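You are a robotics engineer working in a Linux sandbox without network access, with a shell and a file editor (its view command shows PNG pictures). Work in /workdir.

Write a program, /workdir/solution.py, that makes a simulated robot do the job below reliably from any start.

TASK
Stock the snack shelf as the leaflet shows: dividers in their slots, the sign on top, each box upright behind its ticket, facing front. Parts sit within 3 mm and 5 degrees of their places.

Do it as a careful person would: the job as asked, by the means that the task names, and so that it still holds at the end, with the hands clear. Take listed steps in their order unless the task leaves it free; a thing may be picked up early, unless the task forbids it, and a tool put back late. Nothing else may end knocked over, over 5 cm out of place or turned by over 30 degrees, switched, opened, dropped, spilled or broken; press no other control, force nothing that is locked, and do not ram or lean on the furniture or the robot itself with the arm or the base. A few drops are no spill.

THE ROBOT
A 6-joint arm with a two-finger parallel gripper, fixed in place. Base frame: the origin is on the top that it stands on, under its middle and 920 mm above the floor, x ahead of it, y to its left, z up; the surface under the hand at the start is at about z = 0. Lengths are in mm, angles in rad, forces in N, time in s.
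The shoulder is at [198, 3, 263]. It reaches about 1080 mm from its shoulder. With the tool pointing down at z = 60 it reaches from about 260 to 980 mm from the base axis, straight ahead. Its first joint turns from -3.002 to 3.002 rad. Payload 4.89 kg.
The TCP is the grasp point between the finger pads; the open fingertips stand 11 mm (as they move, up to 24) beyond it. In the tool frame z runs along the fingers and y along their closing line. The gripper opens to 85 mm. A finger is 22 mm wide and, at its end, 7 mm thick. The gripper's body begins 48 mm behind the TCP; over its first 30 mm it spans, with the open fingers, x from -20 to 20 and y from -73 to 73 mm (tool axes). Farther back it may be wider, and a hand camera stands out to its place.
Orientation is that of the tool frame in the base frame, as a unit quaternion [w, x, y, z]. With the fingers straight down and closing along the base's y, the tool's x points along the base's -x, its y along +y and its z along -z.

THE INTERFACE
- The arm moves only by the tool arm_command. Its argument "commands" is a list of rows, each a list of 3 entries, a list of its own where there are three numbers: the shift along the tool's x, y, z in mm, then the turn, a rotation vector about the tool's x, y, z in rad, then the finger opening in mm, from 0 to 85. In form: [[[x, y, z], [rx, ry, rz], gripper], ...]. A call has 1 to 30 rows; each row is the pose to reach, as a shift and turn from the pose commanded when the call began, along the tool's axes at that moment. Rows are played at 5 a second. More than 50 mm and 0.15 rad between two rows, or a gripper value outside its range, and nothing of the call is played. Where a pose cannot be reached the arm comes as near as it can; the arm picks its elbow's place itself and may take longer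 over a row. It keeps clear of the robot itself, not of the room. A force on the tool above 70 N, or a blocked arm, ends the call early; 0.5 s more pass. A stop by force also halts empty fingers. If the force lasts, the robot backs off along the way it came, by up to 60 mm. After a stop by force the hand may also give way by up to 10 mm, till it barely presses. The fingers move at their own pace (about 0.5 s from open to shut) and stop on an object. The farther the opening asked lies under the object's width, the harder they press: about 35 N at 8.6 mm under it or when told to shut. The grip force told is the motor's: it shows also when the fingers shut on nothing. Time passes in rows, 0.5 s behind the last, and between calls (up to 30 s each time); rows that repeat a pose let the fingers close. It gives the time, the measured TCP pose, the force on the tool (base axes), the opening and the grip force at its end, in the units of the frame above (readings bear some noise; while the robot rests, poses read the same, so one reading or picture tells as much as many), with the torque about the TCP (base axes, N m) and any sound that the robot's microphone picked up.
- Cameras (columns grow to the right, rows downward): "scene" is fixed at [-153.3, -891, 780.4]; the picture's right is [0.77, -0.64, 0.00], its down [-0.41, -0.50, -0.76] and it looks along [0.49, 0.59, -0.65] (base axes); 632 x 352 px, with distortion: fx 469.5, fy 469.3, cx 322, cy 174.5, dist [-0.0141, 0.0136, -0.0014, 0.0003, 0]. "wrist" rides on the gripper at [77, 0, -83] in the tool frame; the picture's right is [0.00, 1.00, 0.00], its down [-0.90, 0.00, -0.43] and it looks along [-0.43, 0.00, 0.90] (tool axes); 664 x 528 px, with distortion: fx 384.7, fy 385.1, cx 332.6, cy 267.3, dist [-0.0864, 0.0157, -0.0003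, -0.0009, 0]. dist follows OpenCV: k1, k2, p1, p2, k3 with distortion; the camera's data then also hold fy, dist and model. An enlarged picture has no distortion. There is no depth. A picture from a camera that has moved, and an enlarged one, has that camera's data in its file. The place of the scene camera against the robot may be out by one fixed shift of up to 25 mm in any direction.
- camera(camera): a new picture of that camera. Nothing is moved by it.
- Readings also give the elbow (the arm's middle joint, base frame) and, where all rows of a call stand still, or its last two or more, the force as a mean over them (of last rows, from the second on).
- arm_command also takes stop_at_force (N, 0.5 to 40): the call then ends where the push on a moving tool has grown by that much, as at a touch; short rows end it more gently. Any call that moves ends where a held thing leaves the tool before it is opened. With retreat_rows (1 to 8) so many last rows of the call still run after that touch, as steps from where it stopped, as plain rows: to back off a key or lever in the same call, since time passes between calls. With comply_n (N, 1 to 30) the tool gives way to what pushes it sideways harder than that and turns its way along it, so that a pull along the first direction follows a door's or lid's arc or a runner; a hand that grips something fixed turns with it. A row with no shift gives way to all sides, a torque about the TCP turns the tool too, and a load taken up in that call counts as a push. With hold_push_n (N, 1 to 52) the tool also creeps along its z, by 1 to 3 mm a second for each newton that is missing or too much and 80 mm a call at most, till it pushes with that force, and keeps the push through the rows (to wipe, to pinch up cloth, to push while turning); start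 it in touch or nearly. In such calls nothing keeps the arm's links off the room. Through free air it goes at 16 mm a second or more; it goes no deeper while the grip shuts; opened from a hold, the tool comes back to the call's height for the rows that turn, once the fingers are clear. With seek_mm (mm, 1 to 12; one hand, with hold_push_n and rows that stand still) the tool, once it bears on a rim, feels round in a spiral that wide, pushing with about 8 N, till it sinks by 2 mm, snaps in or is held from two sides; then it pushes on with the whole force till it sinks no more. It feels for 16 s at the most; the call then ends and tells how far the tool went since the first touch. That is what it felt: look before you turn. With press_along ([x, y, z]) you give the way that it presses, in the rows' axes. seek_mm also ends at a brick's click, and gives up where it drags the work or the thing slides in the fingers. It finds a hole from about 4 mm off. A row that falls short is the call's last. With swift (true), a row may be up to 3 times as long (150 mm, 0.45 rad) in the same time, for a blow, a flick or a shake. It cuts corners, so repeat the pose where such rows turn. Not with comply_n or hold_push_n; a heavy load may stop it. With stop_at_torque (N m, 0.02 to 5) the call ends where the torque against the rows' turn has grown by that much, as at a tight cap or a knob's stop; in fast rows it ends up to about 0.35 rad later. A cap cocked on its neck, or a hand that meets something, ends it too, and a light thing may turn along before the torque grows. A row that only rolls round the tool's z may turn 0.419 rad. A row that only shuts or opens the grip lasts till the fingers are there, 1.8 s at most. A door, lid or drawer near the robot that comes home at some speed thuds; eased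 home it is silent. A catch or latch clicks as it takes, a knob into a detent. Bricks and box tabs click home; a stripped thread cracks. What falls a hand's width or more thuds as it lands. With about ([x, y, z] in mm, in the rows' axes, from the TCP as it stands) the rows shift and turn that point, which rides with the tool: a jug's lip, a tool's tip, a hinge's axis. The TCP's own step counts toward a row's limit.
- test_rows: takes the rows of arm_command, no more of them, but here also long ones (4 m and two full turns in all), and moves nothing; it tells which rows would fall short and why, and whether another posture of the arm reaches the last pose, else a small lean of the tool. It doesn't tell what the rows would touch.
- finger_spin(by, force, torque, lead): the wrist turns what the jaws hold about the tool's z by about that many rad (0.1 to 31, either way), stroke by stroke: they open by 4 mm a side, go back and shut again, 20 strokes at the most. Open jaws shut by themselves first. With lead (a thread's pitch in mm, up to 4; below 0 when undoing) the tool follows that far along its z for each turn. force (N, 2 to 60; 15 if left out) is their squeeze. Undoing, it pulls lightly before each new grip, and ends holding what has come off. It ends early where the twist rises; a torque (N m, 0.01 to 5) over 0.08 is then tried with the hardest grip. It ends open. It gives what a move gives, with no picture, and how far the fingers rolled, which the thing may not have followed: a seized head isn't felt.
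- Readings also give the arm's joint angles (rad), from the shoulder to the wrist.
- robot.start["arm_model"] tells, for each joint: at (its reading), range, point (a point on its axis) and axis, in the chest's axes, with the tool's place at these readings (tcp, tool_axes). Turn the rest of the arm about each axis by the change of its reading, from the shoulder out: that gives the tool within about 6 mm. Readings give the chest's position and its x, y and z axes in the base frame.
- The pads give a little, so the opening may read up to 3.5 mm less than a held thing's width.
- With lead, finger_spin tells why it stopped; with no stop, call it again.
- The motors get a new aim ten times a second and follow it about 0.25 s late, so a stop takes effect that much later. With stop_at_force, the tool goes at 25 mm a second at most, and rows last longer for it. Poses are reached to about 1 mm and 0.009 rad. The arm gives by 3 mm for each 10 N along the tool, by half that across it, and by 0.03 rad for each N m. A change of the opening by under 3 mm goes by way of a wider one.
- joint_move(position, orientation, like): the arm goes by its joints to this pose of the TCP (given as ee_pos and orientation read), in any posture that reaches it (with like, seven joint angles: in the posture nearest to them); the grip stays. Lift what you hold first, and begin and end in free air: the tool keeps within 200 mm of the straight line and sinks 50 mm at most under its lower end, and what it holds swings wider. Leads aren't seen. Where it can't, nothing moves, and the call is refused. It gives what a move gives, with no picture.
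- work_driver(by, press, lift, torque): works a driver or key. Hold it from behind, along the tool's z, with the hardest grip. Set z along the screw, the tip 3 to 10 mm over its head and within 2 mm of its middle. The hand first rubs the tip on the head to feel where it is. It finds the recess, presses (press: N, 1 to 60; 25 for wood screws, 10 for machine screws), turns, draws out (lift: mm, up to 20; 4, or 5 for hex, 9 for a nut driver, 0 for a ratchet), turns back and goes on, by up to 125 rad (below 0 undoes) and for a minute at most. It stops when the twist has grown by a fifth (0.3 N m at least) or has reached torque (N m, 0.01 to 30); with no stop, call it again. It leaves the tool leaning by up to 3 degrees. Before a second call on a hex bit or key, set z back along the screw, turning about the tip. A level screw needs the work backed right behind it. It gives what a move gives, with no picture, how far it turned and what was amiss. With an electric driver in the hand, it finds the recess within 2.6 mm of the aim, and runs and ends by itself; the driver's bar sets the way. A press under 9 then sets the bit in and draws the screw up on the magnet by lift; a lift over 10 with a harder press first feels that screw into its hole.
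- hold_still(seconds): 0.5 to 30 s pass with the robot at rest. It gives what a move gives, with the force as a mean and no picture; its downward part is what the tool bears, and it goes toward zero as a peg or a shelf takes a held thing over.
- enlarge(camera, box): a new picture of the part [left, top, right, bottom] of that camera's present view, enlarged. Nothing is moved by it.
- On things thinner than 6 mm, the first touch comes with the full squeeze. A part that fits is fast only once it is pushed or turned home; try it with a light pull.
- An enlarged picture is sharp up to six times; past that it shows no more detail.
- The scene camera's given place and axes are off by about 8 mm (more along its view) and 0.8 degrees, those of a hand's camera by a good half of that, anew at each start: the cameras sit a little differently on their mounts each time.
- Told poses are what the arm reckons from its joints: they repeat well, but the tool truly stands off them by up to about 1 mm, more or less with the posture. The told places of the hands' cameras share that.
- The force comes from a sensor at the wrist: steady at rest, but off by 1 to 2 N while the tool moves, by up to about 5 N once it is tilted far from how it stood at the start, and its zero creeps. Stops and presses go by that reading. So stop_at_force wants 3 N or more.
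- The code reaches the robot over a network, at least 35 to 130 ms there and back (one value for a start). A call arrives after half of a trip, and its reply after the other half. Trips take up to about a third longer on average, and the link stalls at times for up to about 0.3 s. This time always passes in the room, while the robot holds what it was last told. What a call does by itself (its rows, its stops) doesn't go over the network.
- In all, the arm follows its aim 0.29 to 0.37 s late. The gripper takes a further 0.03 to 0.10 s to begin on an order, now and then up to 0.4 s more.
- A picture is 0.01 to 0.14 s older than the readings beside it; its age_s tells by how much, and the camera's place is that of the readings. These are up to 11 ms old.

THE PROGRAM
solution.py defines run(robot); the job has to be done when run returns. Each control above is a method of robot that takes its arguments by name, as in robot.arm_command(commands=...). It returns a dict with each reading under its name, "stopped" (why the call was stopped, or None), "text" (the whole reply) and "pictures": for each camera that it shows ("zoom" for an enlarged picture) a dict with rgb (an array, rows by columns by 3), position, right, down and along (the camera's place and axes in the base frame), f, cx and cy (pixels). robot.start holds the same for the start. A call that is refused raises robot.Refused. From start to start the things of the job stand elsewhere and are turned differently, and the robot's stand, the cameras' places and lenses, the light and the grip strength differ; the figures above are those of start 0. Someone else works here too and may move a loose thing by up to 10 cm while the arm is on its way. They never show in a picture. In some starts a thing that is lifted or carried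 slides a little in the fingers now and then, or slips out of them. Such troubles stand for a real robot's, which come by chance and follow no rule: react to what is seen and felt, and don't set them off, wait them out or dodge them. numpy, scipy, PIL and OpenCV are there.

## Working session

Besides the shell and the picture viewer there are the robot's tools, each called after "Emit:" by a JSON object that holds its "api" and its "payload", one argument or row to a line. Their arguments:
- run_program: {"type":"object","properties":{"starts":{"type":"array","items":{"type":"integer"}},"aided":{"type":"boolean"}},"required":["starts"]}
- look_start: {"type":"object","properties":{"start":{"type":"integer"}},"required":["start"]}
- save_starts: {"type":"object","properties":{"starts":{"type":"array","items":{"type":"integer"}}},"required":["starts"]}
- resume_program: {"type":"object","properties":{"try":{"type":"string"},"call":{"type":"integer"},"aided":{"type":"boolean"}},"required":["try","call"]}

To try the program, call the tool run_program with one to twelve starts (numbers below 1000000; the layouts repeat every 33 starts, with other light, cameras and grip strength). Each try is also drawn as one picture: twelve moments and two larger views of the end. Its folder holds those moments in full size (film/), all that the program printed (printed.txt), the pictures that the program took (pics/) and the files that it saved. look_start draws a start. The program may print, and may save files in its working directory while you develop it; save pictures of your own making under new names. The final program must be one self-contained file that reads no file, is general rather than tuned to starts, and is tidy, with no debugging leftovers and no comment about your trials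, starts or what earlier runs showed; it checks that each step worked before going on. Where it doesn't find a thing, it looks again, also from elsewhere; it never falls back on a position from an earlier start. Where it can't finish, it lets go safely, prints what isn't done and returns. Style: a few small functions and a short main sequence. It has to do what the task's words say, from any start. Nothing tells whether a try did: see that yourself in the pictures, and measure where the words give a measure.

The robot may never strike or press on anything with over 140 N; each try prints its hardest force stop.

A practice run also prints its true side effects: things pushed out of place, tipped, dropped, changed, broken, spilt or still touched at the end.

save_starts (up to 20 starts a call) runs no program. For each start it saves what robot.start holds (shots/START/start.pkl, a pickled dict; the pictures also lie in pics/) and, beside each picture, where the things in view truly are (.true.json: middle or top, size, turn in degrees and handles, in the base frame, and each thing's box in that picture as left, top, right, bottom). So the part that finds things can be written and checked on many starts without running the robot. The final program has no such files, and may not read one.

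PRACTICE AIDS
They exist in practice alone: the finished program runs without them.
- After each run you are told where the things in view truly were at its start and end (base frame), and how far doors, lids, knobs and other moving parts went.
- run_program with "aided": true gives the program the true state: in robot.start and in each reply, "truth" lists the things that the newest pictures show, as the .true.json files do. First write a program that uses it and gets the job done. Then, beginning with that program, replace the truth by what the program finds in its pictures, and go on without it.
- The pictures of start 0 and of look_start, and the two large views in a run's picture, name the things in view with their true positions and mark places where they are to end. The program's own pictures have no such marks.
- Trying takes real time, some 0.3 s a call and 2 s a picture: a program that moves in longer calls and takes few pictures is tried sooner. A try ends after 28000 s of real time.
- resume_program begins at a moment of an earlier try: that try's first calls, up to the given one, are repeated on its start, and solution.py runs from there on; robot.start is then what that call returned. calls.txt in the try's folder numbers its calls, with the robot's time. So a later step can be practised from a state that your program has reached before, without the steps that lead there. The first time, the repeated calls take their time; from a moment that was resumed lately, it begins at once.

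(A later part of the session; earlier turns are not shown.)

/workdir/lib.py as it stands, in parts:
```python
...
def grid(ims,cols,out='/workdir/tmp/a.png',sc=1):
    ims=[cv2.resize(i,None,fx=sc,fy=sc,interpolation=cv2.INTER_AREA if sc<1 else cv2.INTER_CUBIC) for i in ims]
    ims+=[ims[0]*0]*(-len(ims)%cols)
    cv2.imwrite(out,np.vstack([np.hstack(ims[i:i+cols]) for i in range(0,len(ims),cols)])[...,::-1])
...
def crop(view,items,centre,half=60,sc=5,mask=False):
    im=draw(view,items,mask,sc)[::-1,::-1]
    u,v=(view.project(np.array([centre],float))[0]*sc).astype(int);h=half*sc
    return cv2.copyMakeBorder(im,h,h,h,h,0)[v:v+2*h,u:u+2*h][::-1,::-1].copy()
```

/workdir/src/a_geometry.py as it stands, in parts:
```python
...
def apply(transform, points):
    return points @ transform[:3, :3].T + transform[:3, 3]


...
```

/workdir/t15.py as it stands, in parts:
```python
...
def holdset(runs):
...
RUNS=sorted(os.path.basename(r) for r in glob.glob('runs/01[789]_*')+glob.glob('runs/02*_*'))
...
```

```bash
cd /workdir && cat src/b_vision.py
```

```text
# ---------------------------------------------------------------- seeing

def sample(image, pixels):
    """Values of an image at pixels given as an array of rows by columns by 2."""
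    return cv2.remap(image, pixels.astype(np.float32), None, cv2.INTER_LINEAR,
                     borderMode=cv2.BORDER_REPLICATE)


def likeness(rgb, colour):
    """From 0 to 1: how well pixels match a hue and saturation, or white, in any light."""
    hue, saturation, value = cv2.split(cv2.cvtColor(rgb / 255, cv2.COLOR_RGB2HSV))
    if colour is WHITE:
        return np.clip(1.6 * value - 0.5, 0, 1) * np.clip(1.6 - 4 * saturation, 0, 1)
    off_hue = ((hue - colour[0] + 180) % 360 - 180) / (4 + 3 / colour[1])
    off_saturation = np.log((saturation + 0.02) / colour[1]) / 0.4
    return np.exp(-0.5 * (off_hue ** 2 + off_saturation ** 2)) * np.clip(value / 0.15 - 1, 0, 1)


class View:
    """A wrist picture without distortion. `mount` is the camera's error, shared by all views."""

    def __init__(self, picture, tool, opening, mount):
        axes = np.array([picture["right"], picture["down"], picture["along"]]).T
        self.told, self.mount = frame(Rotation.from_matrix(axes), picture["position"]), mount
        lens = np.array([[picture["f"], 0, picture["cx"]],
                         [0, picture.get("fy", picture["f"]), picture["cy"]], [0, 0, 1]])
        rows, columns = picture["rgb"].shape[:2]
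        self.lens = lens + [[0, 0, 24], [0, 0, 16], [0, 0, 0]]
        x, y = cv2.initUndistortRectifyMap(lens, np.array(picture.get("dist", np.zeros(5))), None,
                                           self.lens, (columns + 48, rows + 32), cv2.CV_32FC1)
        rgb = cv2.remap(picture["rgb"], x, y, cv2.INTER_CUBIC, borderMode=cv2.BORDER_REPLICATE)
        self.rgb = cv2.GaussianBlur(rgb.astype(np.float32), (0, 0), 0.7)
        self.slopes = [cv2.Sobel(self.rgb, -1, dx, 1 - dx) / 8 for dx in (1, 0)]
        self.level = cv2.blur(self.rgb.mean(2), (7, 7)) + 25
        free = ((x > 2) & (y > 2) & (x < columns - 3) & (y < rows - 3)).astype(np.uint8)
        for corners in hand_shape(round(opening)).corners[:7]:
            outline = cv2.convexHull(self.project(apply(tool, corners)).astype(np.int32))
            cv2.fillConvexPoly(free, outline, 0)
        self.free = cv2.erode(free, np.ones((9, 9)), borderValue=0).astype(np.float32)

    @property
    def camera(self):
        return self.told @ self.mount

    def project(self, points):
        rays = apply(inv(self.camera), points) @ self.lens.T
        return rays[:, :2] / np.maximum(rays[:, 2:], 1)

    def shows(self, points, faces):
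        seen = sample(self.free, self.project(points)[None])[0] > 0.5
        seen[seen] = ~hidden(points[seen], self.camera[:3, 3], faces)
        return seen

    @cached_property
    def level_edges(self):
        """Edge strength times cos and sin of twice the heading that a level edge would have."""
        dx, dy = self.slopes
        twice = ((dx + 1j * dy) ** 2).sum(2)
        slope = np.sqrt(twice)
        v, u = np.indices(slope.shape)
        line = np.dstack([slope.real, slope.imag, -slope.real * u - slope.imag * v])
        normal = line @ (self.lens @ self.camera[:3, :3].T)
        angle = 2 * np.arctan2(normal[..., 1], normal[..., 0])
        strength = abs(slope) / (abs(slope) + 0.08 * self.level)
        return np.dstack([-strength * np.cos(angle), -strength * np.sin(angle)]).astype(np.float32)


def from_above(views, images, corner, cells, cell, z):
    """The mean of the views' images on a level grid of square cells at height z."""
    total, count = 0, 0.2
    grid = np.array([[cell, 0, corner[0]], [0, cell, corner[1]], [0, 0, z], [0, 0, 1]])
    for view, image in zip(views, images):
        warp = view.lens @ inv(view.camera)[:3] @ grid
        blur = 0.5 * cell * view.lens[0, 0] / max(view.camera[2, 3] - z, 50)
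        seen, values = (cv2.warpPerspective(layer, warp, (cells, cells), flags=cv2.WARP_INVERSE_MAP
                                            | cv2.INTER_LINEAR).reshape(cells, cells, -1)
                        for layer in (view.free, cv2.GaussianBlur(image, (0, 0), blur)))
        total, count = total + seen * values, count + seen
    return total / count


def search(thing, views, guess, radius, cell, turn=180, keep=4):
    """The likeliest poses within a radius and a turn about the vertical from the guess."""
    tilt = pose(z=guess[2, 3], yaw=-heading(guess)) @ pose(*-guess[:3, 3]) @ guess
    points, ways = apply(tilt, thing.outline.points), thing.outline.ways @ tilt[:3, :3].T
    top = (abs(ways[:, 2]) < 0.1) & (distance(points + (0, 0, 1), thing.shape.faces(tilt)) > 0.5)
    points, ways = points[top], np.exp(2j * np.arctan2(ways[top, 1], ways[top, 0]))
    rim = int((norm(points[:, :2], axis=1).max() + 15) / cell)
    inner = int(radius / cell)
    grid = guess[:2, 3] - (inner + rim) * cell, 2 * (inner + rim) + 1, cell
    edges, layers = [view.level_edges for view in views], []
    for z in np.unique(points[:, 2].round()):
        level = points[:, 2].round() == z
        layers.append((from_above(views, edges, *grid, z), points[level], ways[level] / len(ways)))
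    for colour, weight, spots in thing.paint:
        spots, images = apply(tilt, spots), [likeness(view.rgb, colour) for view in views]
        layers.append((from_above(views, images, *grid, spots[:, 2].max()), spots,
                       np.full(len(spots), 0.6 * weight / len(spots))))
    yaws = heading(guess) + np.linspace(-turn, turn, 2 + int(turn * rim / 50))
    best, best_yaw = np.full((2, 2 * inner + 1, 2 * inner + 1), -1, np.float32)
    for yaw in yaws:
        score = 0
        for image, spots, weights in layers:
            if np.iscomplexobj(weights):
                weights = (weights * np.exp(2j * np.radians(yaw))).view(float)
            kernel = np.zeros((2 * rim + 1, 2 * rim + 1, image.shape[2]), np.float32)
            u, v = (apply(pose(yaw=yaw), spots)[:, :2] / cell + rim).round().astype(int).T
            np.add.at(kernel, (v, u), weights.reshape(len(spots), -1))
            score = score + cv2.matchTemplate(image, kernel, cv2.TM_CCORR)
        best_yaw[score > best], best = yaw, np.maximum(score, best)
    v, u = np.nonzero(best == cv2.dilate(best, np.ones((9, 9))))
    return [pose(*guess[:2, 3] + (np.array([u[i], v[i]]) - inner) * cell, 0, best_yaw[v[i], u[i]])
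            @ tilt for i in np.argsort(-best[v, u])[:keep]]


def edge_profiles(shape, where, view, others, steps):
    """For each visible edge point: the picture's edges at those steps (mm) across it, and how
    far the point moves across for each of the six ways to move the shape."""
    points = apply(where, shape.points)
    seen = view.shows(points, np.vstack([shape.faces(where), *others]))
    if not seen.any():
        return np.zeros((0, len(steps))), np.zeros((0, 6))
    points, pixels = points[seen], view.project(points[seen])
    along = view.project(points + shape.ways[seen] @ where[:3, :3].T) - pixels
    along /= norm(along, axis=1, keepdims=True) + 1e-9
    across = along[:, ::-1] * (1, -1)
    scale = np.maximum(view.lens[0, 0] / apply(inv(view.camera), points)[:, 2:], 1.6)
    moves = [((view.project(apply(where @ twist(0.1 * way), shape.points[seen])) - pixels)
              * across).sum(1) for way in np.eye(6)]
    probes = pixels[:, None] + (scale * steps)[..., None] * across[:, None]
    dx, dy = (sample(slope, probes) for slope in view.slopes)
    crossing, running = (norm(dx * way[:, None, :1] + dy * way[:, None, 1:], axis=2)
                         for way in (across, along))
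    peaks = (crossing >= np.roll(crossing, 1, 1)) & (crossing > np.roll(crossing, -1, 1))
    peaks[:, [0, -1]] = False
    slope = (np.maximum(crossing - running, 0) / sample(view.level, probes)) ** 2
    return peaks * slope / (slope + 0.04 ** 2), np.array(moves).T / (0.1 * scale)


def fit(shape, start, views, slack, reaches=(5, 2.5, 1.5), others=()):
    """Move a shape onto the pictures' edges. `slack` is the doubt about the start pose in its
    six ways. Gives the pose and the share of its visible edges that the pictures bear out."""
    shift, stiffness = np.zeros(6), np.diag(1 / np.maximum(slack, 1e-3) ** 2)
    for reach in reaches:
        steps = np.linspace(-reach, reach, 41)
        peaks, moves = map(np.vstack, zip(*(
            edge_profiles(shape, start @ twist(shift), view, others, steps) for view in views)))
        change = np.zeros(6)
        for spread in np.geomspace(reach / 2, reach / 5, 10):
            pull = peaks * np.exp(-0.5 * ((steps - (moves @ change)[:, None]) / spread) ** 2)
            trust = pull.sum(1) / (pull.sum(1) + 0.4)
            aims = pull @ steps / (pull.sum(1) + 1e-9)
            change = np.linalg.solve(moves.T * trust @ moves + stiffness,
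                                     moves.T @ (trust * aims) - stiffness @ shift)
        shift += change
    near = abs(steps - (moves @ change)[:, None]) < 0.8
    return start @ twist(shift), (peaks * near).max(1).sum() / (len(peaks) + 8)


def mean_over(points, faces, views, measure, unseen):
    """The mean of measure(view, pixels) over a patch; views count by how large they show it."""
    total, weight = 20 * unseen, 20
    for view in views:
        pixels = view.project(points[view.shows(points, faces)]).astype(np.float32)
        if len(pixels) > 2:
            area = cv2.contourArea(cv2.convexHull(pixels))
            total, weight = total + area * measure(view, pixels[None]).mean(), weight + area
    return total / weight


def looks_right(thing, where, views, others):
    """How well a thing's colours and its lettering show, were it at that pose."""
    def colour_match(colour):
        return lambda view, pixels: likeness(sample(view.rgb, pixels), colour)

    def print_contrast(view, pixels):
        slope = norm(np.dstack([sample(slope, pixels) for slope in view.slopes]), axis=2)
        return slope / (slope + 0.1 * sample(view.level, pixels))

    faces = np.vstack([thing.shape.faces(where), *others])
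    colours = sum(weight * mean_over(apply(where, spots), faces, views, colour_match(colour), 0)
                  for colour, weight, spots in thing.paint)
    if thing.lettering is None:
        return colours, 0
    return colours, mean_over(apply(where, thing.lettering), faces, views, print_contrast, 0.25)


def sightings(part, views, guess, radius, others, keep=4, lean=0):
    """Convincing poses of a part near a guess, the best first."""
    found, plain = [], part.lettering is None
    cell = 1.5 if radius < 200 else 2.5
    for start in search(part, views, guess, radius, cell, 90 if plain else 180, keep) + [guess]:
        for turned in [start] if plain else [start, start @ HALF_TURN]:
            where, support = fit(part.outline, turned, views, (3, 3, 0.3, lean, 0, 4), others=others)
            colours, lettering = looks_right(part, where, views, others)
            rating = support * np.sqrt(max(colours, 0))
            if rating > 0.25:
                found.append((rating + lettering / 2, where))
    return [where for _, where in sorted(found, key=lambda one: -one[0])]


def fit_hold(part, held, tool, view, aside, turn):
    """How a part sits in the fingers. It may have slid down, and may lie off by so many mm
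    aside and degrees round the pads. Also gives how well its marks then lie on edges."""
    marks = apply(held, part.marks.points[abs(part.marks.ways @ held[1, :3]) > 0.9])
    marks = marks[~hidden(apply(tool, marks), view.camera[:3, 3],
                          part.marks.faces(tool @ held)[:1])]
    dx, dy = (norm(slope, axis=2) for slope in view.slopes)
    edges = np.maximum(dy - dx, 0) / view.level
    edges = cv2.GaussianBlur(edges / (edges + 0.1), (0, 0), 1)
    if np.ptp(marks[:, 1]) < 5:
        edges -= cv2.blur(edges, (41, 1))       # longer edges belong to the background
    down = -tool[2, :3] * (1, 0, 1)
    slides = np.array(list(product(np.linspace(-3, 3, 25), np.linspace(-3, 18, 127))))
    shifts = slides @ [aside / 3 * np.cross((0, 1, 0), down), 2 * down]
    doubt = slides[:, 0] ** 2 / 2 + np.log1p(slides[:, 1] ** 2)
    found = []
    for angle in np.arange(-turn, turn + 0.1, 0.25):
        turned = pose(z=5, pitch=angle) @ pose(z=-5)
        pixels = view.project(apply(tool, apply(turned, marks) + shifts[:, None]).reshape(-1, 3))
        match = sample(edges, pixels.reshape(len(shifts), -1, 2)).mean(1)
        rating = match - 0.02 * (doubt + np.log1p(angle ** 2))
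        best = rating.argmax()
        found.append((rating[best], pose(*shifts[best]) @ turned @ held, match[best]))
    return max(found, key=lambda one: one[0])[1:]


def clear_spots(views):
    """Places on the table that the views show to be bare, the plainest first."""
    edges = [np.minimum(norm(np.dstack(view.slopes), axis=2) / view.level, 0.2) for view in views]
    clutter = cv2.GaussianBlur(from_above(views, edges, (-800, -800), 320, 5, 0), (0, 0), 11)
    spots = [(pose(yaw=angle) @ pose(radius))[:2, 3]
             for radius, angle in product(range(420, 600, 40), range(-70, 91, 5))]
    return sorted(spots, key=lambda spot: clutter[tuple(((spot[::-1] + 800) / 5).astype(int))])


def calibrate(shelf, views):
    """Find the camera's mount error and the shelf's pose from views of the shelf."""
    def misses(values):
        views[0].mount[:] = twist(values[:6])
        where = shelf.at @ pose(*values[6:])
        return np.concatenate([(view.project(apply(where, points)) - pixels).ravel() / 10
                               for view, points, pixels in matches] + [values[8:9]])

    for slack in (3, 1):
        matches = []
        for view in views:
            guess = search(shelf, [view], shelf.at, 24, 2, turn=4)[0] if slack > 1 else shelf.at
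            where = fit(shelf.shape, guess, [view], slack * np.array([1, 1, 1, 0.2, 0.2, 0.3]),
                        (4, 3, 2, 1.5))[0]
            seen = view.shows(apply(where, shelf.shape.points), shelf.shape.faces(where))
            points = shelf.shape.points[seen]
            matches.append((view, points, view.project(apply(where, points))))
        values = least_squares(misses, np.r_[offset(np.eye(4), views[0].mount), np.zeros(4)]).x
        misses(values)
        shelf.at = shelf.at @ pose(*values[6:])
```

```bash
cd /workdir && cat src/c_arm.py
```

```text
# ---------------------------------------------------------------- the arm

DOWN = pose(pitch=180)      # fingers straight down, the camera toward -x
CRUISE = 118                # whatever crosses the table stays above this height
CEILING = 372               # the TCP stays below this one


class Trouble(Exception):
    """A step did not work."""


def joints(tool, flipped):
    """The six joint angles (rad) for a tool pose, elbow up, with the wrist flipped or not."""
    wrist = tool[:3, 3] - 242.1 * tool[:3, 2] - (60, 0, 263)
    pan = np.arctan2(wrist[1], wrist[0]) - np.arcsin(134 / max(norm(wrist[:2]), 134))
    ahead, side = np.array([[np.cos(pan), np.sin(pan), 0], [-np.sin(pan), np.cos(pan), 0]])
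    sign = -1 if flipped else 1
    link = sign * np.cross(tool[:3, 2], side)
    link /= norm(link)
    out, up = (wrist - 100 * link) @ ahead, wrist[2] - 100 * link[2]
    elbow = np.arccos(np.clip((out ** 2 + up ** 2 - 425 ** 2 - 392 ** 2) / (2 * 425 * 392), -1, 1))
    lift = np.arctan2(out, up) - np.arctan2(392 * np.sin(elbow), 425 + 392 * np.cos(elbow))
    bend = lift + elbow + np.arctan2(sign * link[2], sign * link @ ahead) - np.pi * flipped
    return np.array([pan, lift, elbow, bend, sign * np.arccos(tool[:3, 2] @ side),
                     np.arctan2(link @ tool[:3, 1], -link @ tool[:3, 0])])


def reachable(tool, flipped, spare=0.0):
    """Whether the joints allow a pose, with so many rad to spare."""
    _, _, elbow, bend, _, roll = joints(tool, flipped)
    off_axis = norm(tool[:2, 3] - 242.1 * tool[:2, 2] - (60, 0))
    return (0.2 < elbow < 2.79 - spare and bend > spare - 1.14 and abs(roll) < 3.03 - 3 * spare
            and off_axis > 145)


def elbow_room(tool, flipped):
    """How far the wrist's last link keeps from the middle of the upper arm."""
    pan, lift = np.degrees(joints(tool, flipped)[:2])
    upper_arm = pose(60, 0, 263, yaw=pan, pitch=lift) @ pose(y=137)
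    return norm((inv(upper_arm) @ tool @ pose(z=-162))[:2, 3])


def raised(tool, by=0, to=-np.inf):
    return pose(z=max(by, to - tool[2, 3])) @ tool


def line(a, b, flipped, step=42):
    """Poses from a to b, on an arc round the base, turning the way that the wrist allows."""
    change = np.degrees(joints(b, flipped) - joints(a, flipped))
    swing, turn = bearing(b) - bearing(a), heading(b) - heading(a)
    turn += 360 * round((change[0] - change[5] - turn) / 360)
    tilt = offset(a, pose(yaw=-turn) @ b)[3:]
    shift = (pose(yaw=-swing) @ b - a)[:3, 3]
    length = np.hypot(norm(shift), np.radians(swing) * max(norm(a[:2, 3]), norm(b[:2, 3])))
    count = 1 + int(max(length, 6 * (abs(turn) + norm(tilt))) / step)
    path = []
    for t in np.arange(1, count + 1) / count:
        path.append(pose(yaw=t * turn) @ a @ twist([0, 0, 0, *t * tilt]))
        path[-1][:3, 3] = apply(pose(yaw=t * swing), a[:3, 3] + t * shift)
    return path


def through(stations, flipped, step=42):
    return [tool for a, b in zip(stations, stations[1:]) if not np.allclose(a, b)
            for tool in line(a, b, flipped, step)]


def gap(shape, where, things):
    """How near a shape at that pose comes to the things."""
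    points, faces, least = apply(where, shape.points), shape.faces(where), 99
    for thing in things:
        if norm(thing.at[:2, 3] - where[:2, 3]) < thing.size[0] / 2 + 150:
            least = min(least, distance(points, thing.shape.faces(thing.at)).min(),
                        distance(apply(thing.at, thing.shape.points), faces).min())
    return least


class Arm:
    def __init__(self, robot):
        self.robot, self.mount, self.opening = robot, np.eye(4), 85
        self.read(robot.start)

    def read(self, reply):
        self.tool = frame(Rotation.from_quat(np.roll(reply["orientation"], -1)), reply["ee_pos"])
        self.width, self.flipped = reply["width"], reply["joint angles"][5] < 0
        self.holding = self.width > 1 and reply["grasp_force"] > 1.5
        return reply.get("stopped")

    def rows(self, path):
        rows, turn = [], np.zeros(3)
        for step in (offset(self.tool, tool) for tool in path):
            long_way = step[3:] * (1 - 360 / (norm(step[3:]) + 1e-9))
            turn = min(step[3:], long_way, key=lambda one: norm(one - turn))
            rows.append([step[:3].tolist(), np.radians(turn).tolist(), self.opening])
        return rows

    def allows(self, *paths):
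        """Ask the robot whether it can follow paths, one after the other, without meeting itself."""
        sparse = [tool for path in paths
                  for tool in path[::-1][::1 + len(path) // (30 // len(paths))][::-1]]
        return "every row" in self.robot.test_rows(commands=self.rows(sparse))["text"]

    def follow(self, path, **stops):
        """Play a path; gives the reason if it was stopped."""
        for first in range(0, len(path), 24):
            piece = path[first:first + 24]
            rows = self.rows(piece + piece[-1:])
            stopped = self.read(self.robot.arm_command(commands=rows, **stops))
            if stopped or norm(offset(piece[-1], self.tool)) > 6:
                return stopped or "the arm fell short"
        return None

    def play(self, path, **stops):
        stopped = self.follow(path, **stops)
        if stopped:
            raise Trouble(stopped)

    def move(self, goal, step=42, **stops):
        self.play(line(self.tool, goal, self.flipped, step), **stops)

    def grip(self, opening):
        self.opening = float(opening)
        self.follow([self.tool] * 2)

    def feel_in(self):
        """Press down and feel round for the opening that the held part has missed."""
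        self.read(self.robot.arm_command(commands=self.rows([self.tool] * 10), hold_push_n=8,
                                         seek_mm=4, press_along=(-self.tool[2, :3]).tolist()))

    def flip_wrist(self):
        angles = np.insert(joints(self.tool, not self.flipped), 2, 0)
        quaternion = np.roll(Rotation.from_matrix(self.tool[:3, :3]).as_quat(), 1)
        self.read(self.robot.joint_move(position=self.tool[:3, 3].tolist(),
                                        orientation=quaternion.tolist(), like=angles.tolist()))

    def look(self):
        picture = self.robot.camera(camera="wrist")["pictures"]["wrist"]
        return View(picture, self.tool, self.width, self.mount)
```

```bash
cd /workdir && cat src/d_job.py; cat src/z_debug.py
```

```text
# ---------------------------------------------------------------- the job

@dataclass
class Plan:
    flipped: bool
    pick: np.ndarray        # the tool's pose for the grasp, in the part's frame
    held: np.ndarray        # the part's pose in the tool frame, once gripped
    lean: float             # how far the part leans to the front as it is set down


def overhead(x, y, z=340):
    """The tool pose with the camera looking straight down, the fingers leading to the left."""
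    return pose(x, y, z, yaw=np.degrees(np.arctan2(y, x)) + 90, pitch=25) @ DOWN


def grasps(part):
    """Ways to hold a part from above as (cost, tool pose in the part's frame)."""
    width, thickness, _ = part.size
    wide = width > 150      # held off centre, so that the camera sees its end and a leg
    shifts, best_tilt = ((-30,), -20) if wide else ((0,), 0) if part.socket else ((0, -12, 12), 0)
    depths = (32,) if wide else (27, 22, 17, 13) if part.socket else (32, 26, 20, 14)
    for side, shift, tilt, depth in product((0, 180), shifts, range(-40, 41, 10), depths):
        yield (abs(tilt - best_tilt) / 10 + abs(shift - shifts[0]) / 6 + (depths[0] - depth) / 4,
               pose(yaw=side) @ pose(shift, 0, -depth, pitch=tilt) @ DOWN
               @ pose(z=-fingertip(thickness)))


def above(grasp):
    """The pose over a grasp from which the part is in view."""
    return raised(grasp, 75, to=CRUISE + 28)


def leaning(part, lean):
    """A part tipped to its front about its foot."""
    height = part.size[2]
    rise = part.size[1] / 2 * np.sin(np.radians(abs(lean)))
    return pose(z=rise - height, roll=lean) @ pose(z=height)


class Job:
    def __init__(self, robot):
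        self.arm, self.shelf, self.parts = Arm(robot), make_shelf(), sum(make_steps(), [])
        self.load, self.held = None, None

    def things(self, *without):
        """What is known to stand on the table."""
        return [thing for thing in [self.shelf] + self.parts
                if thing.at is not None and thing is not self.load and thing not in without]

    def screens(self, *without):
        """The solids that may hide something from the camera."""
        faces = [thing.shape.faces(thing.at) for thing in self.things(*without)]
        if self.load and self.load not in without:
            faces.append(self.load.shape.faces(self.arm.tool @ self.held))
        return faces

    # ------------------------------------------------------------ getting about

    def routes(self, start, goal, flipped, opening, load=None, held=None):
        """Clear ways from start to goal, the lowest first: up, across and down."""
        moving = [(hand_shape(opening), np.eye(4))] + ([(load.shape, held)] if load else [])
        hang = max(tool[2, 3] - apply(tool @ on, shape.points)[:, 2].min()
                   for tool in (start, goal) for shape, on in moving)
        detours = [None, (pose(yaw=(bearing(start) + bearing(goal)) / 2) @ pose(480))[:2, 3]]
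        if self.shelf.at is not None:
            detours += list(apply(self.shelf.at, np.array([(-270, -65, 0), (270, -65, 0)]))[:, :2])
        things = self.things(load)
        for z, detour in product(np.arange(CRUISE + hang, CEILING, 20), detours):
            across = [raised(start, to=z), raised(goal, to=z)]
            if detour is not None:
                across.insert(1, pose(*detour - goal[:2, 3]) @ across[1])
            path = through([start, *across, goal], flipped) or [goal]
            if all(reachable(tool, flipped) for tool in path) and all(
                    gap(shape, tool @ on, things) > 10
                    for tool in through(across, flipped, 15) for shape, on in moving):
                yield path

    def travel(self, *goals):
        """Go to the first of the goals that can be reached."""
        arm, opening = self.arm, round(max(self.arm.width, self.arm.opening))
        for goal in goals:
            routes = self.routes(arm.tool, goal, arm.flipped, opening, self.load, self.held)
            for path in filter(arm.allows, islice(routes, 8)):
                return arm.play(path)
        raise Trouble("no way there")

    def set_wrist(self, flipped):
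        """Flip the wrist high above the table, where both postures reach."""
        if flipped != self.arm.flipped:
            self.travel(*(pose(yaw=around) @ pose(450, 0, 340, pitch=-20) @ pose(yaw=yaw) @ DOWN
                          for around in (35, 0, 60) for yaw in (-90, 90)))
            self.arm.flip_wrist()

    # ------------------------------------------------------------ finding things

    def look_from(self, tools):
        self.set_wrist(False)
        self.arm.opening, views = 85, []
        for tool in tools:
            self.travel(tool)
            views.append(self.arm.look())
        return views

    def look_at(self, part, grasp):
        """Look from above a grasp; from a little aside if the part would show only its edge."""
        aside = (part.size[2] + 90) / 3 if part.socket else 0
        tools = [above(grasp) @ pose(y=y) for y in (aside, -aside)]
        self.arm.opening = 60
        self.travel(*sorted(tools, key=lambda tool: abs(norm(tool[:2, 3]) - 420)))
        return self.arm.look()

    def look_round(self, radius=470):
        bearings = np.radians(np.linspace(-70, 90, 9))
        return self.look_from([overhead(radius * np.cos(b), radius * np.sin(b)) for b in bearings])

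    def find_shelf(self, views):
        """Find the shelf, then settle its pose and the camera's from four closer views."""
        shelf = self.shelf
        shelf.at = search(shelf, views, pose(350), 500, 5)[0]
        facing = shelf.at @ pose(yaw=90 if shelf.at[:2, 1] @ shelf.at[:2, 3] > 0 else -90)
        close = self.look_from([facing @ pose(x, y, z, yaw, pitch) @ DOWN for x, y, z, yaw, pitch in
                                [(30, -40, 250, 90, 0), (70, -100, 250, 0, 20),
                                 (70, 100, 250, 0, 20), (30, 40, 250, -90, 0)]])
        calibrate(shelf, close)
        if fit(shelf.shape, shelf.at, close, np.zeros(6), [1.5], self.screens(shelf))[1] < 0.5:
            shelf.at = None
            raise Trouble("the shelf was not found")

    def spot(self, parts, views, centre, radius):
        """Look for standing parts in the views. The small ones, which hide least, come last."""
        for part in parts:
            part.at = None
        for size, alike in groupby(sorted(parts, key=lambda p: p.size[::-1], reverse=True),
                                   key=lambda p: p.size):
            alike = list(alike)
            guess = pose(*centre, TRAY_FLOOR + size[2], yaw=-90)
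            for where in sightings(alike[0], views, guess, radius, self.screens(), 4 * len(alike)):
                if alike and gap(alike[0].shape, where, self.things()) > -1:
                    alike.pop(0).at = where

    def seek(self, part, near):
        """Find a part again: round where it was, then on the whole table."""
        if near is not None:
            x, y = near[:2, 3]
            views = self.look_from([overhead(x, y) @ pose(-shift) for shift in (-40, 40)])
            self.spot([part], views, (x, y), 180)
        for radius in (470, 560):
            if part.at is None:
                self.spot([part], self.look_round(radius), (300, 0), 750)
        if part.at is None:
            raise Trouble("not found")

    def track_shelf(self, view):
        """Bring the poses of the shelf and of what it bears up to date."""
        shelf, others = self.shelf, self.screens(self.shelf)
        where, support = fit(shelf.shape, shelf.at, [view], (2, 2, 0.3, 0, 0, 0.2), (3, 1.5), others)
        if support < 0.5:
            where, support = max((fit(shelf.shape, start, [view], (3, 3, 0.3, 0, 0, 1), others=others)
                                  for start in search(shelf, [view], shelf.at, 120, 2, turn=30)),
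                                 key=lambda one: one[1])
        if support < 0.45:
            raise Trouble("the shelf is not where it was")
        shelf.at = pose(*where[:3, 3], heading(where))
        for part in self.parts:
            if part.done:
                part.at = self.seat(part)

    # ------------------------------------------------------------ planning

    def seat(self, part, lean=0):
        return self.shelf.at @ part.place @ leaning(part, lean)

    def hover(self, part, seat, held):
        """The lowest tool pose above a seat that keeps the part clear of all."""
        lift = next(lift for lift in range(25, 250, 5)
                    if gap(part.shape, raised(seat, lift), self.things(part)) > 22)
        return raised(seat, lift) @ inv(held)

    def plans(self, part):
        """Ways to pick and place a part that the joints and its neighbours allow, the best first."""
        thickness, things, ranked, waiting = part.size[1], self.things(part), [], []
        twins = [np.eye(4)] + [HALF_TURN] * part.reversible
        leans = (0,) if part.socket else (0, 3, 5, 7, 9)
        room = lru_cache(lambda opening, tool: gap(
            hand_shape(opening), np.frombuffer(tool).reshape(4, 4), things))
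        for (cost, grasp), twin, lean, flipped in product(grasps(part), twins, leans, (False, True)):
            pick, put = part.at @ twin @ grasp, self.seat(part, lean) @ grasp
            if all(reachable(tool, flipped, 0.03) for tool in (pick, above(pick), put)):
                cramped = max(0, 160 - min(elbow_room(tool, flipped) for tool in (pick, put)))
                cost += lean ** 2 / 16 + cramped / 5 + 3 * (flipped != self.arm.flipped)
                ranked.append((cost, pick, put, Plan(flipped, twin @ grasp, inv(grasp), lean)))
        for number, (cost, pick, put, plan) in enumerate(sorted(ranked, key=lambda one: one[0])):
            while waiting and waiting[0][0] <= cost:
                yield heappop(waiting)[2]
            gaps = room(thickness + 14, pick.tobytes()), room(thickness + 10, put.tobytes())
            if min(gaps) > 1.5:
                heappush(waiting, (cost + sum(max(0, 7 - one) for one in gaps), number, plan))
        yield from (plan for _, _, plan in sorted(waiting))

    def plan(self, part):
        """The best plan that the arm can carry out, with a little to spare toward its base."""
        arm = self.arm
        for plan in islice(self.plans(part), 60):
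            grasp, seat = part.at @ plan.pick, self.seat(part, plan.lean)
            hover = self.hover(part, seat, plan.held)
            carry = next(self.routes(grasp, hover, plan.flipped, part.size[1], part, plan.held), None)
            if carry:
                self.set_wrist(plan.flipped)
                fetch = next(self.routes(arm.tool, grasp, arm.flipped, 0), None)
                inward = pose(*-6 * hover[:2, 3] / norm(hover[:2, 3]))
                if fetch and arm.allows(fetch, carry, [inward @ hover], [inward @ seat @ inv(plan.held)]):
                    return plan
        raise Trouble("there is no way to take it")

    # ------------------------------------------------------------ handling

    def approach(self, part):
        """Go above the part, and look until it is where the plan has it."""
        for _ in range(4):
            if part.at is None:
                self.seek(part, None)
            plan, expected = self.plan(part), part.at
            views = [self.look_at(part, expected @ plan.pick)]
            if part.socket:
                self.travel(above(expected @ plan.pick))
                views.append(self.arm.look())
            seen = sightings(part, views, expected, 12, self.screens(part), 2)
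            if not seen:
                part.at = None
                self.seek(part, expected)
                continue
            part.at = fit(part.outline, seen[0], views[-1:], (2, 0.5, 0.1, 0, 0, 0.5), (2, 1.5),
                          self.screens(part))[0]
            if norm(offset(expected, part.at)) < 6:
                return plan
        raise Trouble("it does not stay put")

    def pick(self, part, plan):
        arm, thickness = self.arm, part.size[1]
        grasp = part.at @ plan.pick
        arm.opening = thickness + 14
        arm.play(through([arm.tool, raised(grasp, to=arm.tool[2, 3]), raised(grasp, 40)], arm.flipped, 15))
        arm.move(grasp, 5, stop_at_force=6)
        arm.grip(part.squeeze)
        if not arm.holding or arm.width > thickness + 3:
            raise Trouble("the grasp missed")
        x, _, z = offset(arm.tool @ plan.held, part.at)[:3]
        self.load, self.held = part, plan.held @ pose(x, 0, z)
        arm.move(raised(arm.tool, 25), 8)

    def check_hold(self, view, bumped):
        """Measure how the load sits in the fingers: it may have slid, or turned at a bump."""
        part = self.load
        slack = (1, 0.1) if part.socket else (1.3, 2.5) if bumped else (0.7, 0.2)
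        self.held, match = fit_hold(part, self.held, self.arm.tool, view, slack)

    def lower(self, seat):
        """Lower the load until it bears; tells how far above the seat it then is."""
        arm, part, goal = self.arm, self.load, seat @ inv(self.held)
        arm.move(raised(goal, to=arm.tool[2, 3]), 10)
        slow = raised(goal, min(part.socket + 8, arm.tool[2, 3] - goal[2, 3]))
        path = through([arm.tool, slow], arm.flipped, 5)
        path += line(slow, raised(goal, -10 if part.socket else 0), arm.flipped, 2.5)
        arm.follow(path, stop_at_force=6 if part.socket else 4)
        for _ in range(2):
            if part.socket and arm.holding and arm.tool[2, 3] - goal[2, 3] > 7:
                arm.feel_in()
        if not arm.holding:
            raise Trouble("it left the fingers")
        if not part.socket:
            self.check_hold(arm.look(), bumped=True)
        return offset(seat, arm.tool @ self.held)

    def put(self, part, seat):
        """Bring the load over a seat and lower it in; after a bump, try a little aside."""
        aside = 0
        for attempt in range(5):
            self.travel(self.hover(part, seat(), self.held))
            view = self.arm.look()
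            self.check_hold(view, attempt > 0)
            self.track_shelf(view)
            miss = self.lower(seat() @ pose(aside))
            if -10 < miss[2] < (7 if part.socket else 5) and abs(miss[4]) < 4:
                return self.release()
            if not part.socket:
                aside += np.clip(miss[4], -1.2, 1.2)
        raise Trouble("it does not go in")

    def release(self):
        arm, part = self.arm, self.load
        part.at, self.load = arm.tool @ self.held, None
        arm.grip(part.size[1] + 10)
        arm.move(raised(arm.tool, 45), 12)

    def recover(self):
        """Put back what is still held, and get the hand clear."""
        arm, part = self.arm, self.load
        if part and arm.holding:
            was = part.at
            self.travel(self.hover(part, was, self.held))
            self.check_hold(arm.look(), True)
            self.lower(was)
            self.release()
            part.at = was
        else:
            self.load = None
            arm.grip(min(max(arm.width + 10, 18), 85) if arm.opening < arm.width - 1 else arm.opening)
            arm.move(raised(arm.tool, to=CRUISE + 28), 15)

    def verify(self, part, views):
        """Whether the part stands in its place."""
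        place = self.seat(part)
        seen = sightings(part, views, place, 4, self.screens(part), 1, lean=2)
        part.done = any(norm(offset(place, where)) < 7 for where in seen)
        part.at = place if part.done else None
        return part.done

    def stock(self, part):
        plan = self.approach(part)
        self.pick(part, plan)
        self.put(part, lambda: self.seat(part, plan.lean))
        if not self.verify(part, [self.look_at(part, part.at @ inv(plan.held))]):
            raise Trouble("it is not in its place")

    def survey(self):
        views = self.look_round()
        self.find_shelf(views)
        self.spot(self.parts, views, (300, 0), 750)


def run(robot):
    job = Job(robot)
    job.survey()
    for part in job.parts:
        for attempt in range(2):
            try:
                job.stock(part)
                break
            except Trouble as trouble:
                print(f"{part.name}: {trouble}")
                if "place" in str(trouble):
                    break
                job.recover()
    print("Not done:", [part.name for part in job.parts if not part.done])


# ---- practice-only logging
import pickle as _pk, time as _time, traceback as _tb
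np.set_printoptions(precision=1, suppress=True, linewidth=200)
_S = dict(n=0, job=None, truth=[], t0=_time.time())
_log = open("log.txt", "w")
def _say(*a):
    print(*a, file=_log, flush=True)
def _p(T):
    return "None" if T is None else "(%.1f %.1f %.1f | %.1f)" % (*T[:3, 3], heading(T))
class _Robot:
    def __init__(s, r):
        s.r, s.start, s.calls, s.last = r, r.start, 0, r.start
        s.Refused = r.Refused
    def __getattr__(s, name):
        def call(**kw):
            o = getattr(s.r, name)(**kw); s.calls += 1
            job = _S["job"]
            if name == "camera" or name == "enlarge":
                _S["n"] += 1
                pic = list(o["pictures"].values())[0]
                st = dict(shelf=job.shelf.at, parts=[p.at for p in job.parts], mount=job.arm.mount.copy(), held=job.held, load=job.load and job.load.name, done=[p.done for p in job.parts])
                q = {k: v for k, v in pic.items() if k != "rgb"}
                q["png"] = cv2.imencode(".png", pic["rgb"])[1]
                _pk.dump(dict(pic=q, state={k: v for k, v in s.last.items() if k not in ("pictures", "truth")}, truth=o.get("truth"), job=st), open("v%03d.pkl" % _S["n"], "wb"))
                _say("   #%d view %d" % (s.calls, _S["n"]))
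                _S["truth"] = o.get("truth") or []
                if job.load:
                    c = apply(job.arm.tool @ job.held, np.array([0, 0, -job.load.size[2] / 2]))
                    ts = [t for t in _S["truth"] if "centre" in t and norm(t["centre"] - c) < 35 and "stepped" not in t["name"]]
                    if ts:
                        t = min(ts, key=lambda t: norm(t["centre"] - c)); _say("      held truth - belief", t["centre"] - c, t.get("yaw"), t.get("tilt"))
                for t in _S["truth"]:
                    if "yaw" in t and "divider" not in t["name"]:
                        old = _S.get(t["name"]); _S[t["name"]] = t
                        if old and norm(np.subtract(old["centre"], t["centre"])) > 2.5:
                            _say("      TRUTH", t["name"], old["centre"], old["yaw"], "->", t["centre"], t["yaw"], t.get("tilt"))
            elif name == "test_rows":
                if "every row" not in o["text"]: _say("   #%d test:" % s.calls, o["text"][:260])
            else:
                s.last = o
                if "seek_mm" in kw: _say("   SEEK", *[l for l in o["text"].split("\n") if "first touch" in l or "felt" in l])
                _say("   #%d %s n=%d t=%.0f" % (s.calls, name[:5], len(kw.get("commands", [])), o["clock"]), o["ee_pos"], "F", o["contact_force"], "w", o["width"], o["grasp_force"], o["stopped"] or "", o.get("sound") or "", *[l for l in o["text"].split("\n") if "sound" in l or "heard" in l])
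            return o
        return call
def _wrap(cls, name, show):
    f = getattr(cls, name)
    def g(self, *a, **k):
        r = f(self, *a, **k)
        try: show(self, r, *a)
        except Exception as e: _say("logfail", name, e)
        return r
    setattr(cls, name, g)
_init = Job.__init__
def _i(self, robot):
    _init(self, robot); _S["job"] = self
ONLY = []
Job.__init__ = _i
_stock = Job.stock
def _st(self, part):
    if ONLY and not any(k in part.name for k in ONLY): return
    _say("==", part.name, _p(part.at), "real %.0f cpu %.0f" % (_time.time() - _S["t0"], _time.process_time()))
    try: _stock(self, part)
    except Trouble as e:
        _say("!! TROUBLE", part.name, e); raise
Job.stock = _st
_wrap(Job, "plan", lambda s, r, p, *a: _say("  plan flip", r.flipped, "lean", r.lean, "pick", offset(DOWN, r.pick), "at", _p(p.at)))
_wrap(Job, "spot", lambda s, r, ps, *a: _say("  spot", *[p.name + _p(p.at) for p in ps]))
_wrap(Job, "find_shelf", lambda s, r, *a: _say("  shelf", _p(s.shelf.at), "mount", offset(np.eye(4), s.arm.mount)))
def _fol(s, r, path):
    if not r: _say("        err", s.tool[:3, 3] - path[-1][:3, 3], np.round(offset(path[-1], s.tool)[3:] * 10), "dz")
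_wrap(Arm, "follow", _fol)
_wrap(Job, "lower", lambda s, r, seat: _say("   lower miss", r))
_fh = fit_hold
def fit_hold(part, held, tool, view, slack):
    r = _fh(part, held, tool, view, slack)
    _say("     fit check_hold", offset(held, r[0])[[0, 2, 4]], "match %.2f" % r[1])
    return r
_sg = sightings
def sightings(part, views, guess, radius, others, keep=4, **k):
    r = _sg(part, views, guess, radius, others, keep, **k)
    import sys
    if radius < 50:
        sup = [(round(_fit(part.outline, w, views, np.zeros(6), [1.5], others)[1], 2), *np.round(looks_right(part, w, views, others), 2)) for w in r[:1]]
        _say("     fit", "verify" if radius < 5 else "sightings", *[offset(guess, w)[[0, 1, 5]] for w in r[:3]], *np.array(sup, float).round(2).tolist())
    return r
_fit = fit
def fit(shape, start, views, slack, reaches=(5, 2.5, 1.5), others=()):
    r = _fit(shape, start, views, slack, reaches, others)
    import sys
    who = sys._getframe(1).f_code.co_name
    if who not in ("calibrate", "sightings", "approach"):
        _say("     fit", who, offset(start, r[0]), "support %.2f" % r[1], _p(r[0]))
    return r
_run = run
def run(robot):
    try: _run(_Robot(robot))
    except Exception:
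        _say(_tb.format_exc()); print(_tb.format_exc()[-700:])
    _say("END real %.0f cpu %.0f" % (_time.time() - _S["t0"], _time.process_time()))
```

```bash
cd /workdir && cat lib.py t15.py t19.py sim.py rep.py; cat lg.sh; ls runs
```

```text
import glob,time
exec(''.join(open(f).read() for f in sorted(glob.glob('/workdir/src/[a-d]_*.py'))))
from sheet import sheet
from data import *
def toolof(o): return frame(Rotation.from_quat(o['orientation'],scalar_first=True),o['ee_pos'])
def mkview(d,mount):
    o=d['state'];return View(list(d['pictures'].values())[0],toolof(o),o['width'],mount)
def draw(view,items,mask=True,sc=1):
    im=view.rgb.copy()
    if mask: im[view.free<.5]=im[view.free<.5]*0.6+(0,0,90)
    im=cv2.resize(im.clip(0,255).astype(np.uint8),None,fx=sc,fy=sc,interpolation=cv2.INTER_CUBIC)
    for sh,T in items:
        P=apply(T,sh.points);P=P[view.shows(P,sh.faces(T))]
        for u in (view.project(P)+.5)*sc-.5: cv2.circle(im,(int(u[0]*16),int(u[1]*16)),12,(255,0,255),-1,cv2.LINE_AA,4)
    return im[::-1,::-1].copy()
def tpose(t):
    c=t['centre']
    if 'stepped' in t['name']: return pose(c[0],c[1],0,t['yaw'])
    return pose(c[0],c[1],t['foot_top_z'][1],t['yaw']+(90 if 'divider' in t['name'] else 0))
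np.set_printoptions(precision=2,suppress=True,linewidth=170)
import pickle as _pickle
def rv(run,n):
    """view n of a run -> (View, record)"""
    d=_pickle.load(open(sorted(glob.glob(f'/workdir/runs/{run}*'))[0]+'/v%03d.pkl'%n,'rb'))
    p=dict(d['pic']);p['rgb']=cv2.imdecode(p['png'],1);d['tool']=toolof(d['state']);d['rgb']=p['rgb']
    return View(p,d['tool'],d['state']['width'],d['job']['mount']),d
def rjob(d):
    class R: pass
    r=R();r.start=d['state'];job=Job(r);s=d['job'];job.arm.mount[:]=s['mount'];job.shelf.at=s['shelf'];job.held=s['held']
    for p,a,dn in zip(job.parts,s['parts'],s['done']):
        p.at,p.done=a,dn
        if p.name==s['load']: job.load=p
    return job
def grid(ims,cols,out='/workdir/tmp/a.png',sc=1):
    ims=[cv2.resize(i,None,fx=sc,fy=sc,interpolation=cv2.INTER_AREA if sc<1 else cv2.INTER_CUBIC) for i in ims]
    ims+=[ims[0]*0]*(-len(ims)%cols)
    cv2.imwrite(out,np.vstack([np.hstack(ims[i:i+cols]) for i in range(0,len(ims),cols)])[...,::-1])
def show(run,ns,cols=3,sc=1,box=None):
    ims=[]
    for n in ns:
        im=rv(run,n)[1]['rgb'][::-1,::-1].copy()
        if box: im=im[box[1]:box[3],box[0]:box[2]].copy()
        cv2.putText(im,str(n),(4,18),0,.6,(255,255,0),2);ims.append(im)
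    grid(ims,cols,sc=sc)
def crop(view,items,centre,half=60,sc=5,mask=False):
    im=draw(view,items,mask,sc)[::-1,::-1]
    u,v=(view.project(np.array([centre],float))[0]*sc).astype(int);h=half*sc
    return cv2.copyMakeBorder(im,h,h,h,h,0)[v:v+2*h,u:u+2*h][::-1,::-1].copy()
"""dataset of first in-hand views with truth"""
from lib import *
from t7 import approach_views
import os,pickle
def holdset(runs):
    out=[]
    for run in runs:
        first=set()
        for name,n,kind in approach_views(run):
            if kind=='sightings': first.discard(name)
            if kind=='check_hold' and name not in first:
                first.add(name);v,d=rv(run,n);j=rjob(d);p=j.load
                if p is None: continue
                T=d['tool']@j.held;c=apply(T,np.array([0,0,-p.size[2]/2]))
                key='divider' if 'divider' in name else name[:3]
                tr=[t for t in d['truth'] if key in t['name'] and 'centre' in t and norm(t['centre']-c)<30]
                out.append(dict(run=run,n=n,v=v,tool=d['tool'],p=p,held=j.held,name=name,e=(np.array(tr[0]['centre'])-c)@T[:3,:3] if tr else None,sg=np.sign(apply(inv(T),v.camera[:3,3])[0]),job=j))
    return out
RUNS=sorted(os.path.basename(r) for r in glob.glob('runs/01[789]_*')+glob.glob('runs/02*_*'))
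if __name__=='__main__':
    H=holdset(RUNS);by={}
    for h in H:
        p=h['p'];o=offset(h['held'],fit_hold(p,h['held'],h['tool'],h['v'],(1,.1) if p.socket else (.7,.2))[0]) if h['run']!='018_start8' else np.zeros(6)
        by.setdefault('divider' if 'div' in h['name'] else h['name'],[]).append('%s(%s|%.1f,%.0f)'%('+' if h['sg']>0 else '-','%.1f,%.0f'%(h['e'][0]*h['sg'],h['e'][2]) if h['e'] is not None else '',o[0]*h['sg'],o[2]))
    for k,l in by.items(): print(k,*l)
from t15 import *
H=holdset(RUNS);by={};R={}
for h in H:
    p=h['p']
    if p.marks is None: continue
    T,m=fit_hold(p,h['held'],h['tool'],h['v'],3.6,0);o=offset(h['held'],T)
    k='divider' if 'div' in h['name'] else h['name']
    if h['e'] is not None:
        e=((o[0]-h['e'][0])*h['sg'],o[2]-h['e'][2]);R.setdefault(k,[]).append(e)
        if abs(e[0])>1.8 or abs(e[1])>3: print(h['run'],h['name'],h['n'],h['e'].round(1),o[[0,2]].round(1),round(m,2))
for k,e in R.items(): print(k,len(e),np.mean(e,0),np.std(e,0))
"""offline kinematic rehearsal of the planner on the saved worlds"""
from lib import *
import pickle,sys
def rehearse(s):
    S,P=pickle.load(open(f'tmp/world{s}.pkl','rb'))
    class R: pass
    r=R();r.start=survey(s)[0]['state'];job=Job(r);job.shelf.at=S;arm=job.arm
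    for p,a in zip(job.parts,P): p.at=a
    arm.allows=lambda *path:True
    def follow(path,**k): arm.tool=path[-1];arm.width=max(arm.opening,job.load.size[1] if job.load else 0)
    arm.follow=follow
    def flip(): arm.flipped=not arm.flipped
    arm.flip_wrist=flip;arm.look=lambda:None
    arm.tool=overhead(470,0);out=[]
    for p in job.parts:
        t0=time.time()
        if p.at is None: p.at=job.seat(p,0);out.append(p.name[:3]+':unseen');continue
        try:
            st='plan';plan=job.plan(p);st='wrist';job.set_wrist(plan.flipped);st='look';job.look_at(p,p.at@plan.pick)
            arm.tool=raised(p.at@plan.pick,25);job.load,job.held=p,plan.held;arm.opening=arm.width=p.size[1]
            st='carry';job.travel(job.hover(p,job.seat(p,plan.lean),plan.held));arm.tool=job.seat(p,plan.lean)@inv(plan.held)
            job.release();st='verify';job.look_at(p,p.at@inv(plan.held))
            tip=apply(inv(plan.held),np.array([0,0,fingertip(p.size[1])]));tl=offset(DOWN,inv(plan.held) if inv(plan.held)[1,1]>0 else HALF_TURN@inv(plan.held))[4]
            out.append('%s:%sd%.0f%s%s'%(p.name[:3],'F' if plan.flipped else '',-tip[2],'t%.0f'%tl if abs(tl)>1 else '','l%d'%plan.lean if plan.lean else '')+('(%.0fs)'%(time.time()-t0) if time.time()-t0>4 else ''))
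        except Trouble as e:
            out.append('\033[0m**%s:%s r=%.0f**'%(p.name[:3],st,norm(p.at[:2,3])));job.load=None;arm.tool=raised(arm.tool,to=200)
        p.at=job.seat(p,0)
    print(s,'(%.0f,%.0f)'%tuple(S[:2,3]),*out,flush=True)
for s in eval(sys.argv[1]): rehearse(s)
"""compact report of runs: rep.py 017"""
from lib import *
import sys,re,os,pickle
def report(run):
    L=open(f'runs/{run}/log.txt').read().split('\n');name='';out=[];cur=None
    for l in L:
        if l.startswith('== '):
            name=re.match(r'== (.*?) (\(|None)',l).group(1);cur=[name.replace('divider ','d').replace('back ','b').replace('front ','f')[:6]];out.append(cur)
        if cur is None: continue
        m=re.search(r'view (\d+)',l)
        if m and len(cur)==1: cur.append('v'+m.group(1))
        nums=lambda:np.array(re.findall(r'-?\d+\.?\d*',l[l.index('['):l.index(']')]),float)
        if 'fit check_hold' in l:
            e=nums();mt=float(l.split()[-1])
            if abs(e[1])>2.5 or abs(e[2])>1.2 or abs(e[0])>1.5 or mt<.35: cur.append('hold(%.0f,%.0f,%.0f m%.2f)'%(*e,mt))
        elif 'lower miss' in l:
            e=nums()
            if abs(e[2])>3 or abs(e[4])>1.5 or norm(e[:2])>1.8: cur.append('miss(%.0f,%.0f,%.0f p%.0f)'%tuple(e[[0,1,2,4]]))
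        elif 'SEEK' in l: cur.append('SEEK'+''.join(re.findall(r'\[[^\]]*\]',l)[:1]))
        elif 'TROUBLE' in l: cur.append('!!'+l[len(name)+12:][:50])
        elif ' spot ' in l: cur.append('spot')
        elif ' test:' in l: cur.append('T')
        elif 'joint' in l and '#' in l: cur.append('flip')
        elif 'left the tool' in l: cur.append('LEFT')
        elif 'fit sightings' in l:
            if '[' not in l or norm(nums())>3.5: cur.append('sight'+(str(nums().round()) if '[' in l else '-'))
        elif 'fit verify' in l:
            if '[' not in l or norm(nums()[:2])>2.4: cur.append('ver'+(str(nums()) if '[' in l else '-'))
        elif 'track_shelf' in l:
            sp=float(re.search(r'support ([\d.]+)',l).group(1))
            if sp<.55 or norm(nums()[:2])>1.6: cur.append('shelf%s%.2f'%(nums()[:2],sp))
        elif 'thud' in l or 'crack' in l: cur.append('SOUND')
    print(run,'|',' | '.join(' '.join(c) for c in out if len(c)>2),'|',[l for l in L if l.startswith('END')],'TRACEBACK' if any('Traceback' in l for l in L) else '')
    fs=sorted(glob.glob(f'runs/{run}/v*.pkl'));last={};
    for f in fs:
        d=pickle.load(open(f,'rb'));S=d['job']['shelf']
        if S is None or not d['truth']: continue
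        for p in PARTS:
            c=apply(S@p.place,np.array([0,0,-p.size[2]/2]));key='divider' if 'divider' in p.name else p.name[:3]
            if key!='divider': ts=[t for t in d['truth'] if key in t['name'] and 'yaw' in t]
            else: ts=[t for t in d['truth'] if key in t['name'] and 'centre' in t and norm(t['centre']-c)<25]
            if ts: last[p.name]=((ts[0]['centre']-c)@S[:3,:3],(ts[0]['yaw']-heading(S)+(90 if key=='divider' else 180))%(180 if key=='divider' else 360)-(90 if key=='divider' else 180),ts[0].get('tilt'))
    if last:
        print('   unseen',[p.name for p in PARTS if p.name not in last],'off:',[(k,e.round(1).tolist(),round(y),t) for k,(e,y,t) in last.items() if norm(e)>2.3 or abs(y)>2.5 or (t or 0)>2])
        E=np.array([e for k,(e,y,t) in last.items() if 'div' not in k and norm(e)<6]);print('   boxes mean',E.mean(0),'sd',E.std(0))
PARTS=sum(make_steps(),[])
for a in sys.argv[1:]:
    for r in sorted(glob.glob(f'runs/{a}*')): report(os.path.basename(r))
#!/bin/sh
# lg.sh RUN FROM TO : a compact piece of a log
sed -n "/^== $2/,/^== $3/p" runs/$1/log.txt | grep -v "^        err" | sed -e 's/stopped in row \([0-9]*\): the force on the tool changed.*/TOUCH \1/' -e 's/arm_c //' -e 's/  */ /g' | cut -c1-${4:-170}
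002_start1
004_start4
005_start4
006_start4
007_start4
008_start4
009_start0
009_start1
009_start11
009_start14
009_start2
009_start25
009_start26
009_start27
009_start28
009_start30
009_start5
009_start9
010_start4
011_start4
012_start4
013_start2
013_start4
013_start5
014_start4
014_start5
015_start4
016_start4
017_start3
017_start6
018_start0
018_start1
018_start10
018_start12
018_start13
018_start25
018_start7
018_start8
```

```bash
cd /workdir && cat t16.py; cat > t20.py <<'E'
from t15 import *
H=[h for h in holdset(RUNS) if 'div' in h['name']]
print(len(H))
ims=[]
sel=[h for h in H if h['e'] is not None and abs(h['e'][2])>4][:6]+H[::9][:9]
for h in sel:
    T=h['tool']@h['held']
    im=crop(h['v'],[],apply(T,np.array([0,0,-48.])),60,3)
    cv2.putText(im,'%s %d %s'%(h['run'][4:],h['n'],'' if h['e'] is None else h['e'].round(1)),(3,14),0,.45,(255,255,0),1);ims.append(im)
grid(ims,5)
E
python3 t20.py
```

```text
from t15 import *
H=[h for h in holdset(RUNS) if 'div' in h['name'] and h['e'] is not None]
ims=[]
for h in H[::3]+[h for h in H if h['e'][2]<-3][:5]:
    T=h['tool']@h['held']@pose(h['e'][0],0,h['e'][2]);sg=h['sg'];v=h['v']
    px=v.project(apply(T,np.array([(-17*sg,0,0),(17*sg,0,0),(17*sg,0,-52)],float)))
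    u=int(px[1,0]);v0=150;v1=400
    im=cv2.resize(((v.rgb[v0:v1,u-8:u+9]/255)**.7*255).clip(0,255).astype(np.uint8),None,fx=3,fy=4,interpolation=cv2.INTER_CUBIC)
    for q,c in zip(px,((255,0,0),(0,255,0),(0,128,255))):
        y=int((q[1]-v0+.5)*4);im[max(y-1,0):y+1,:8]=c
    ims.append(im[::-1].copy())
grid(ims,len(ims))
71
```

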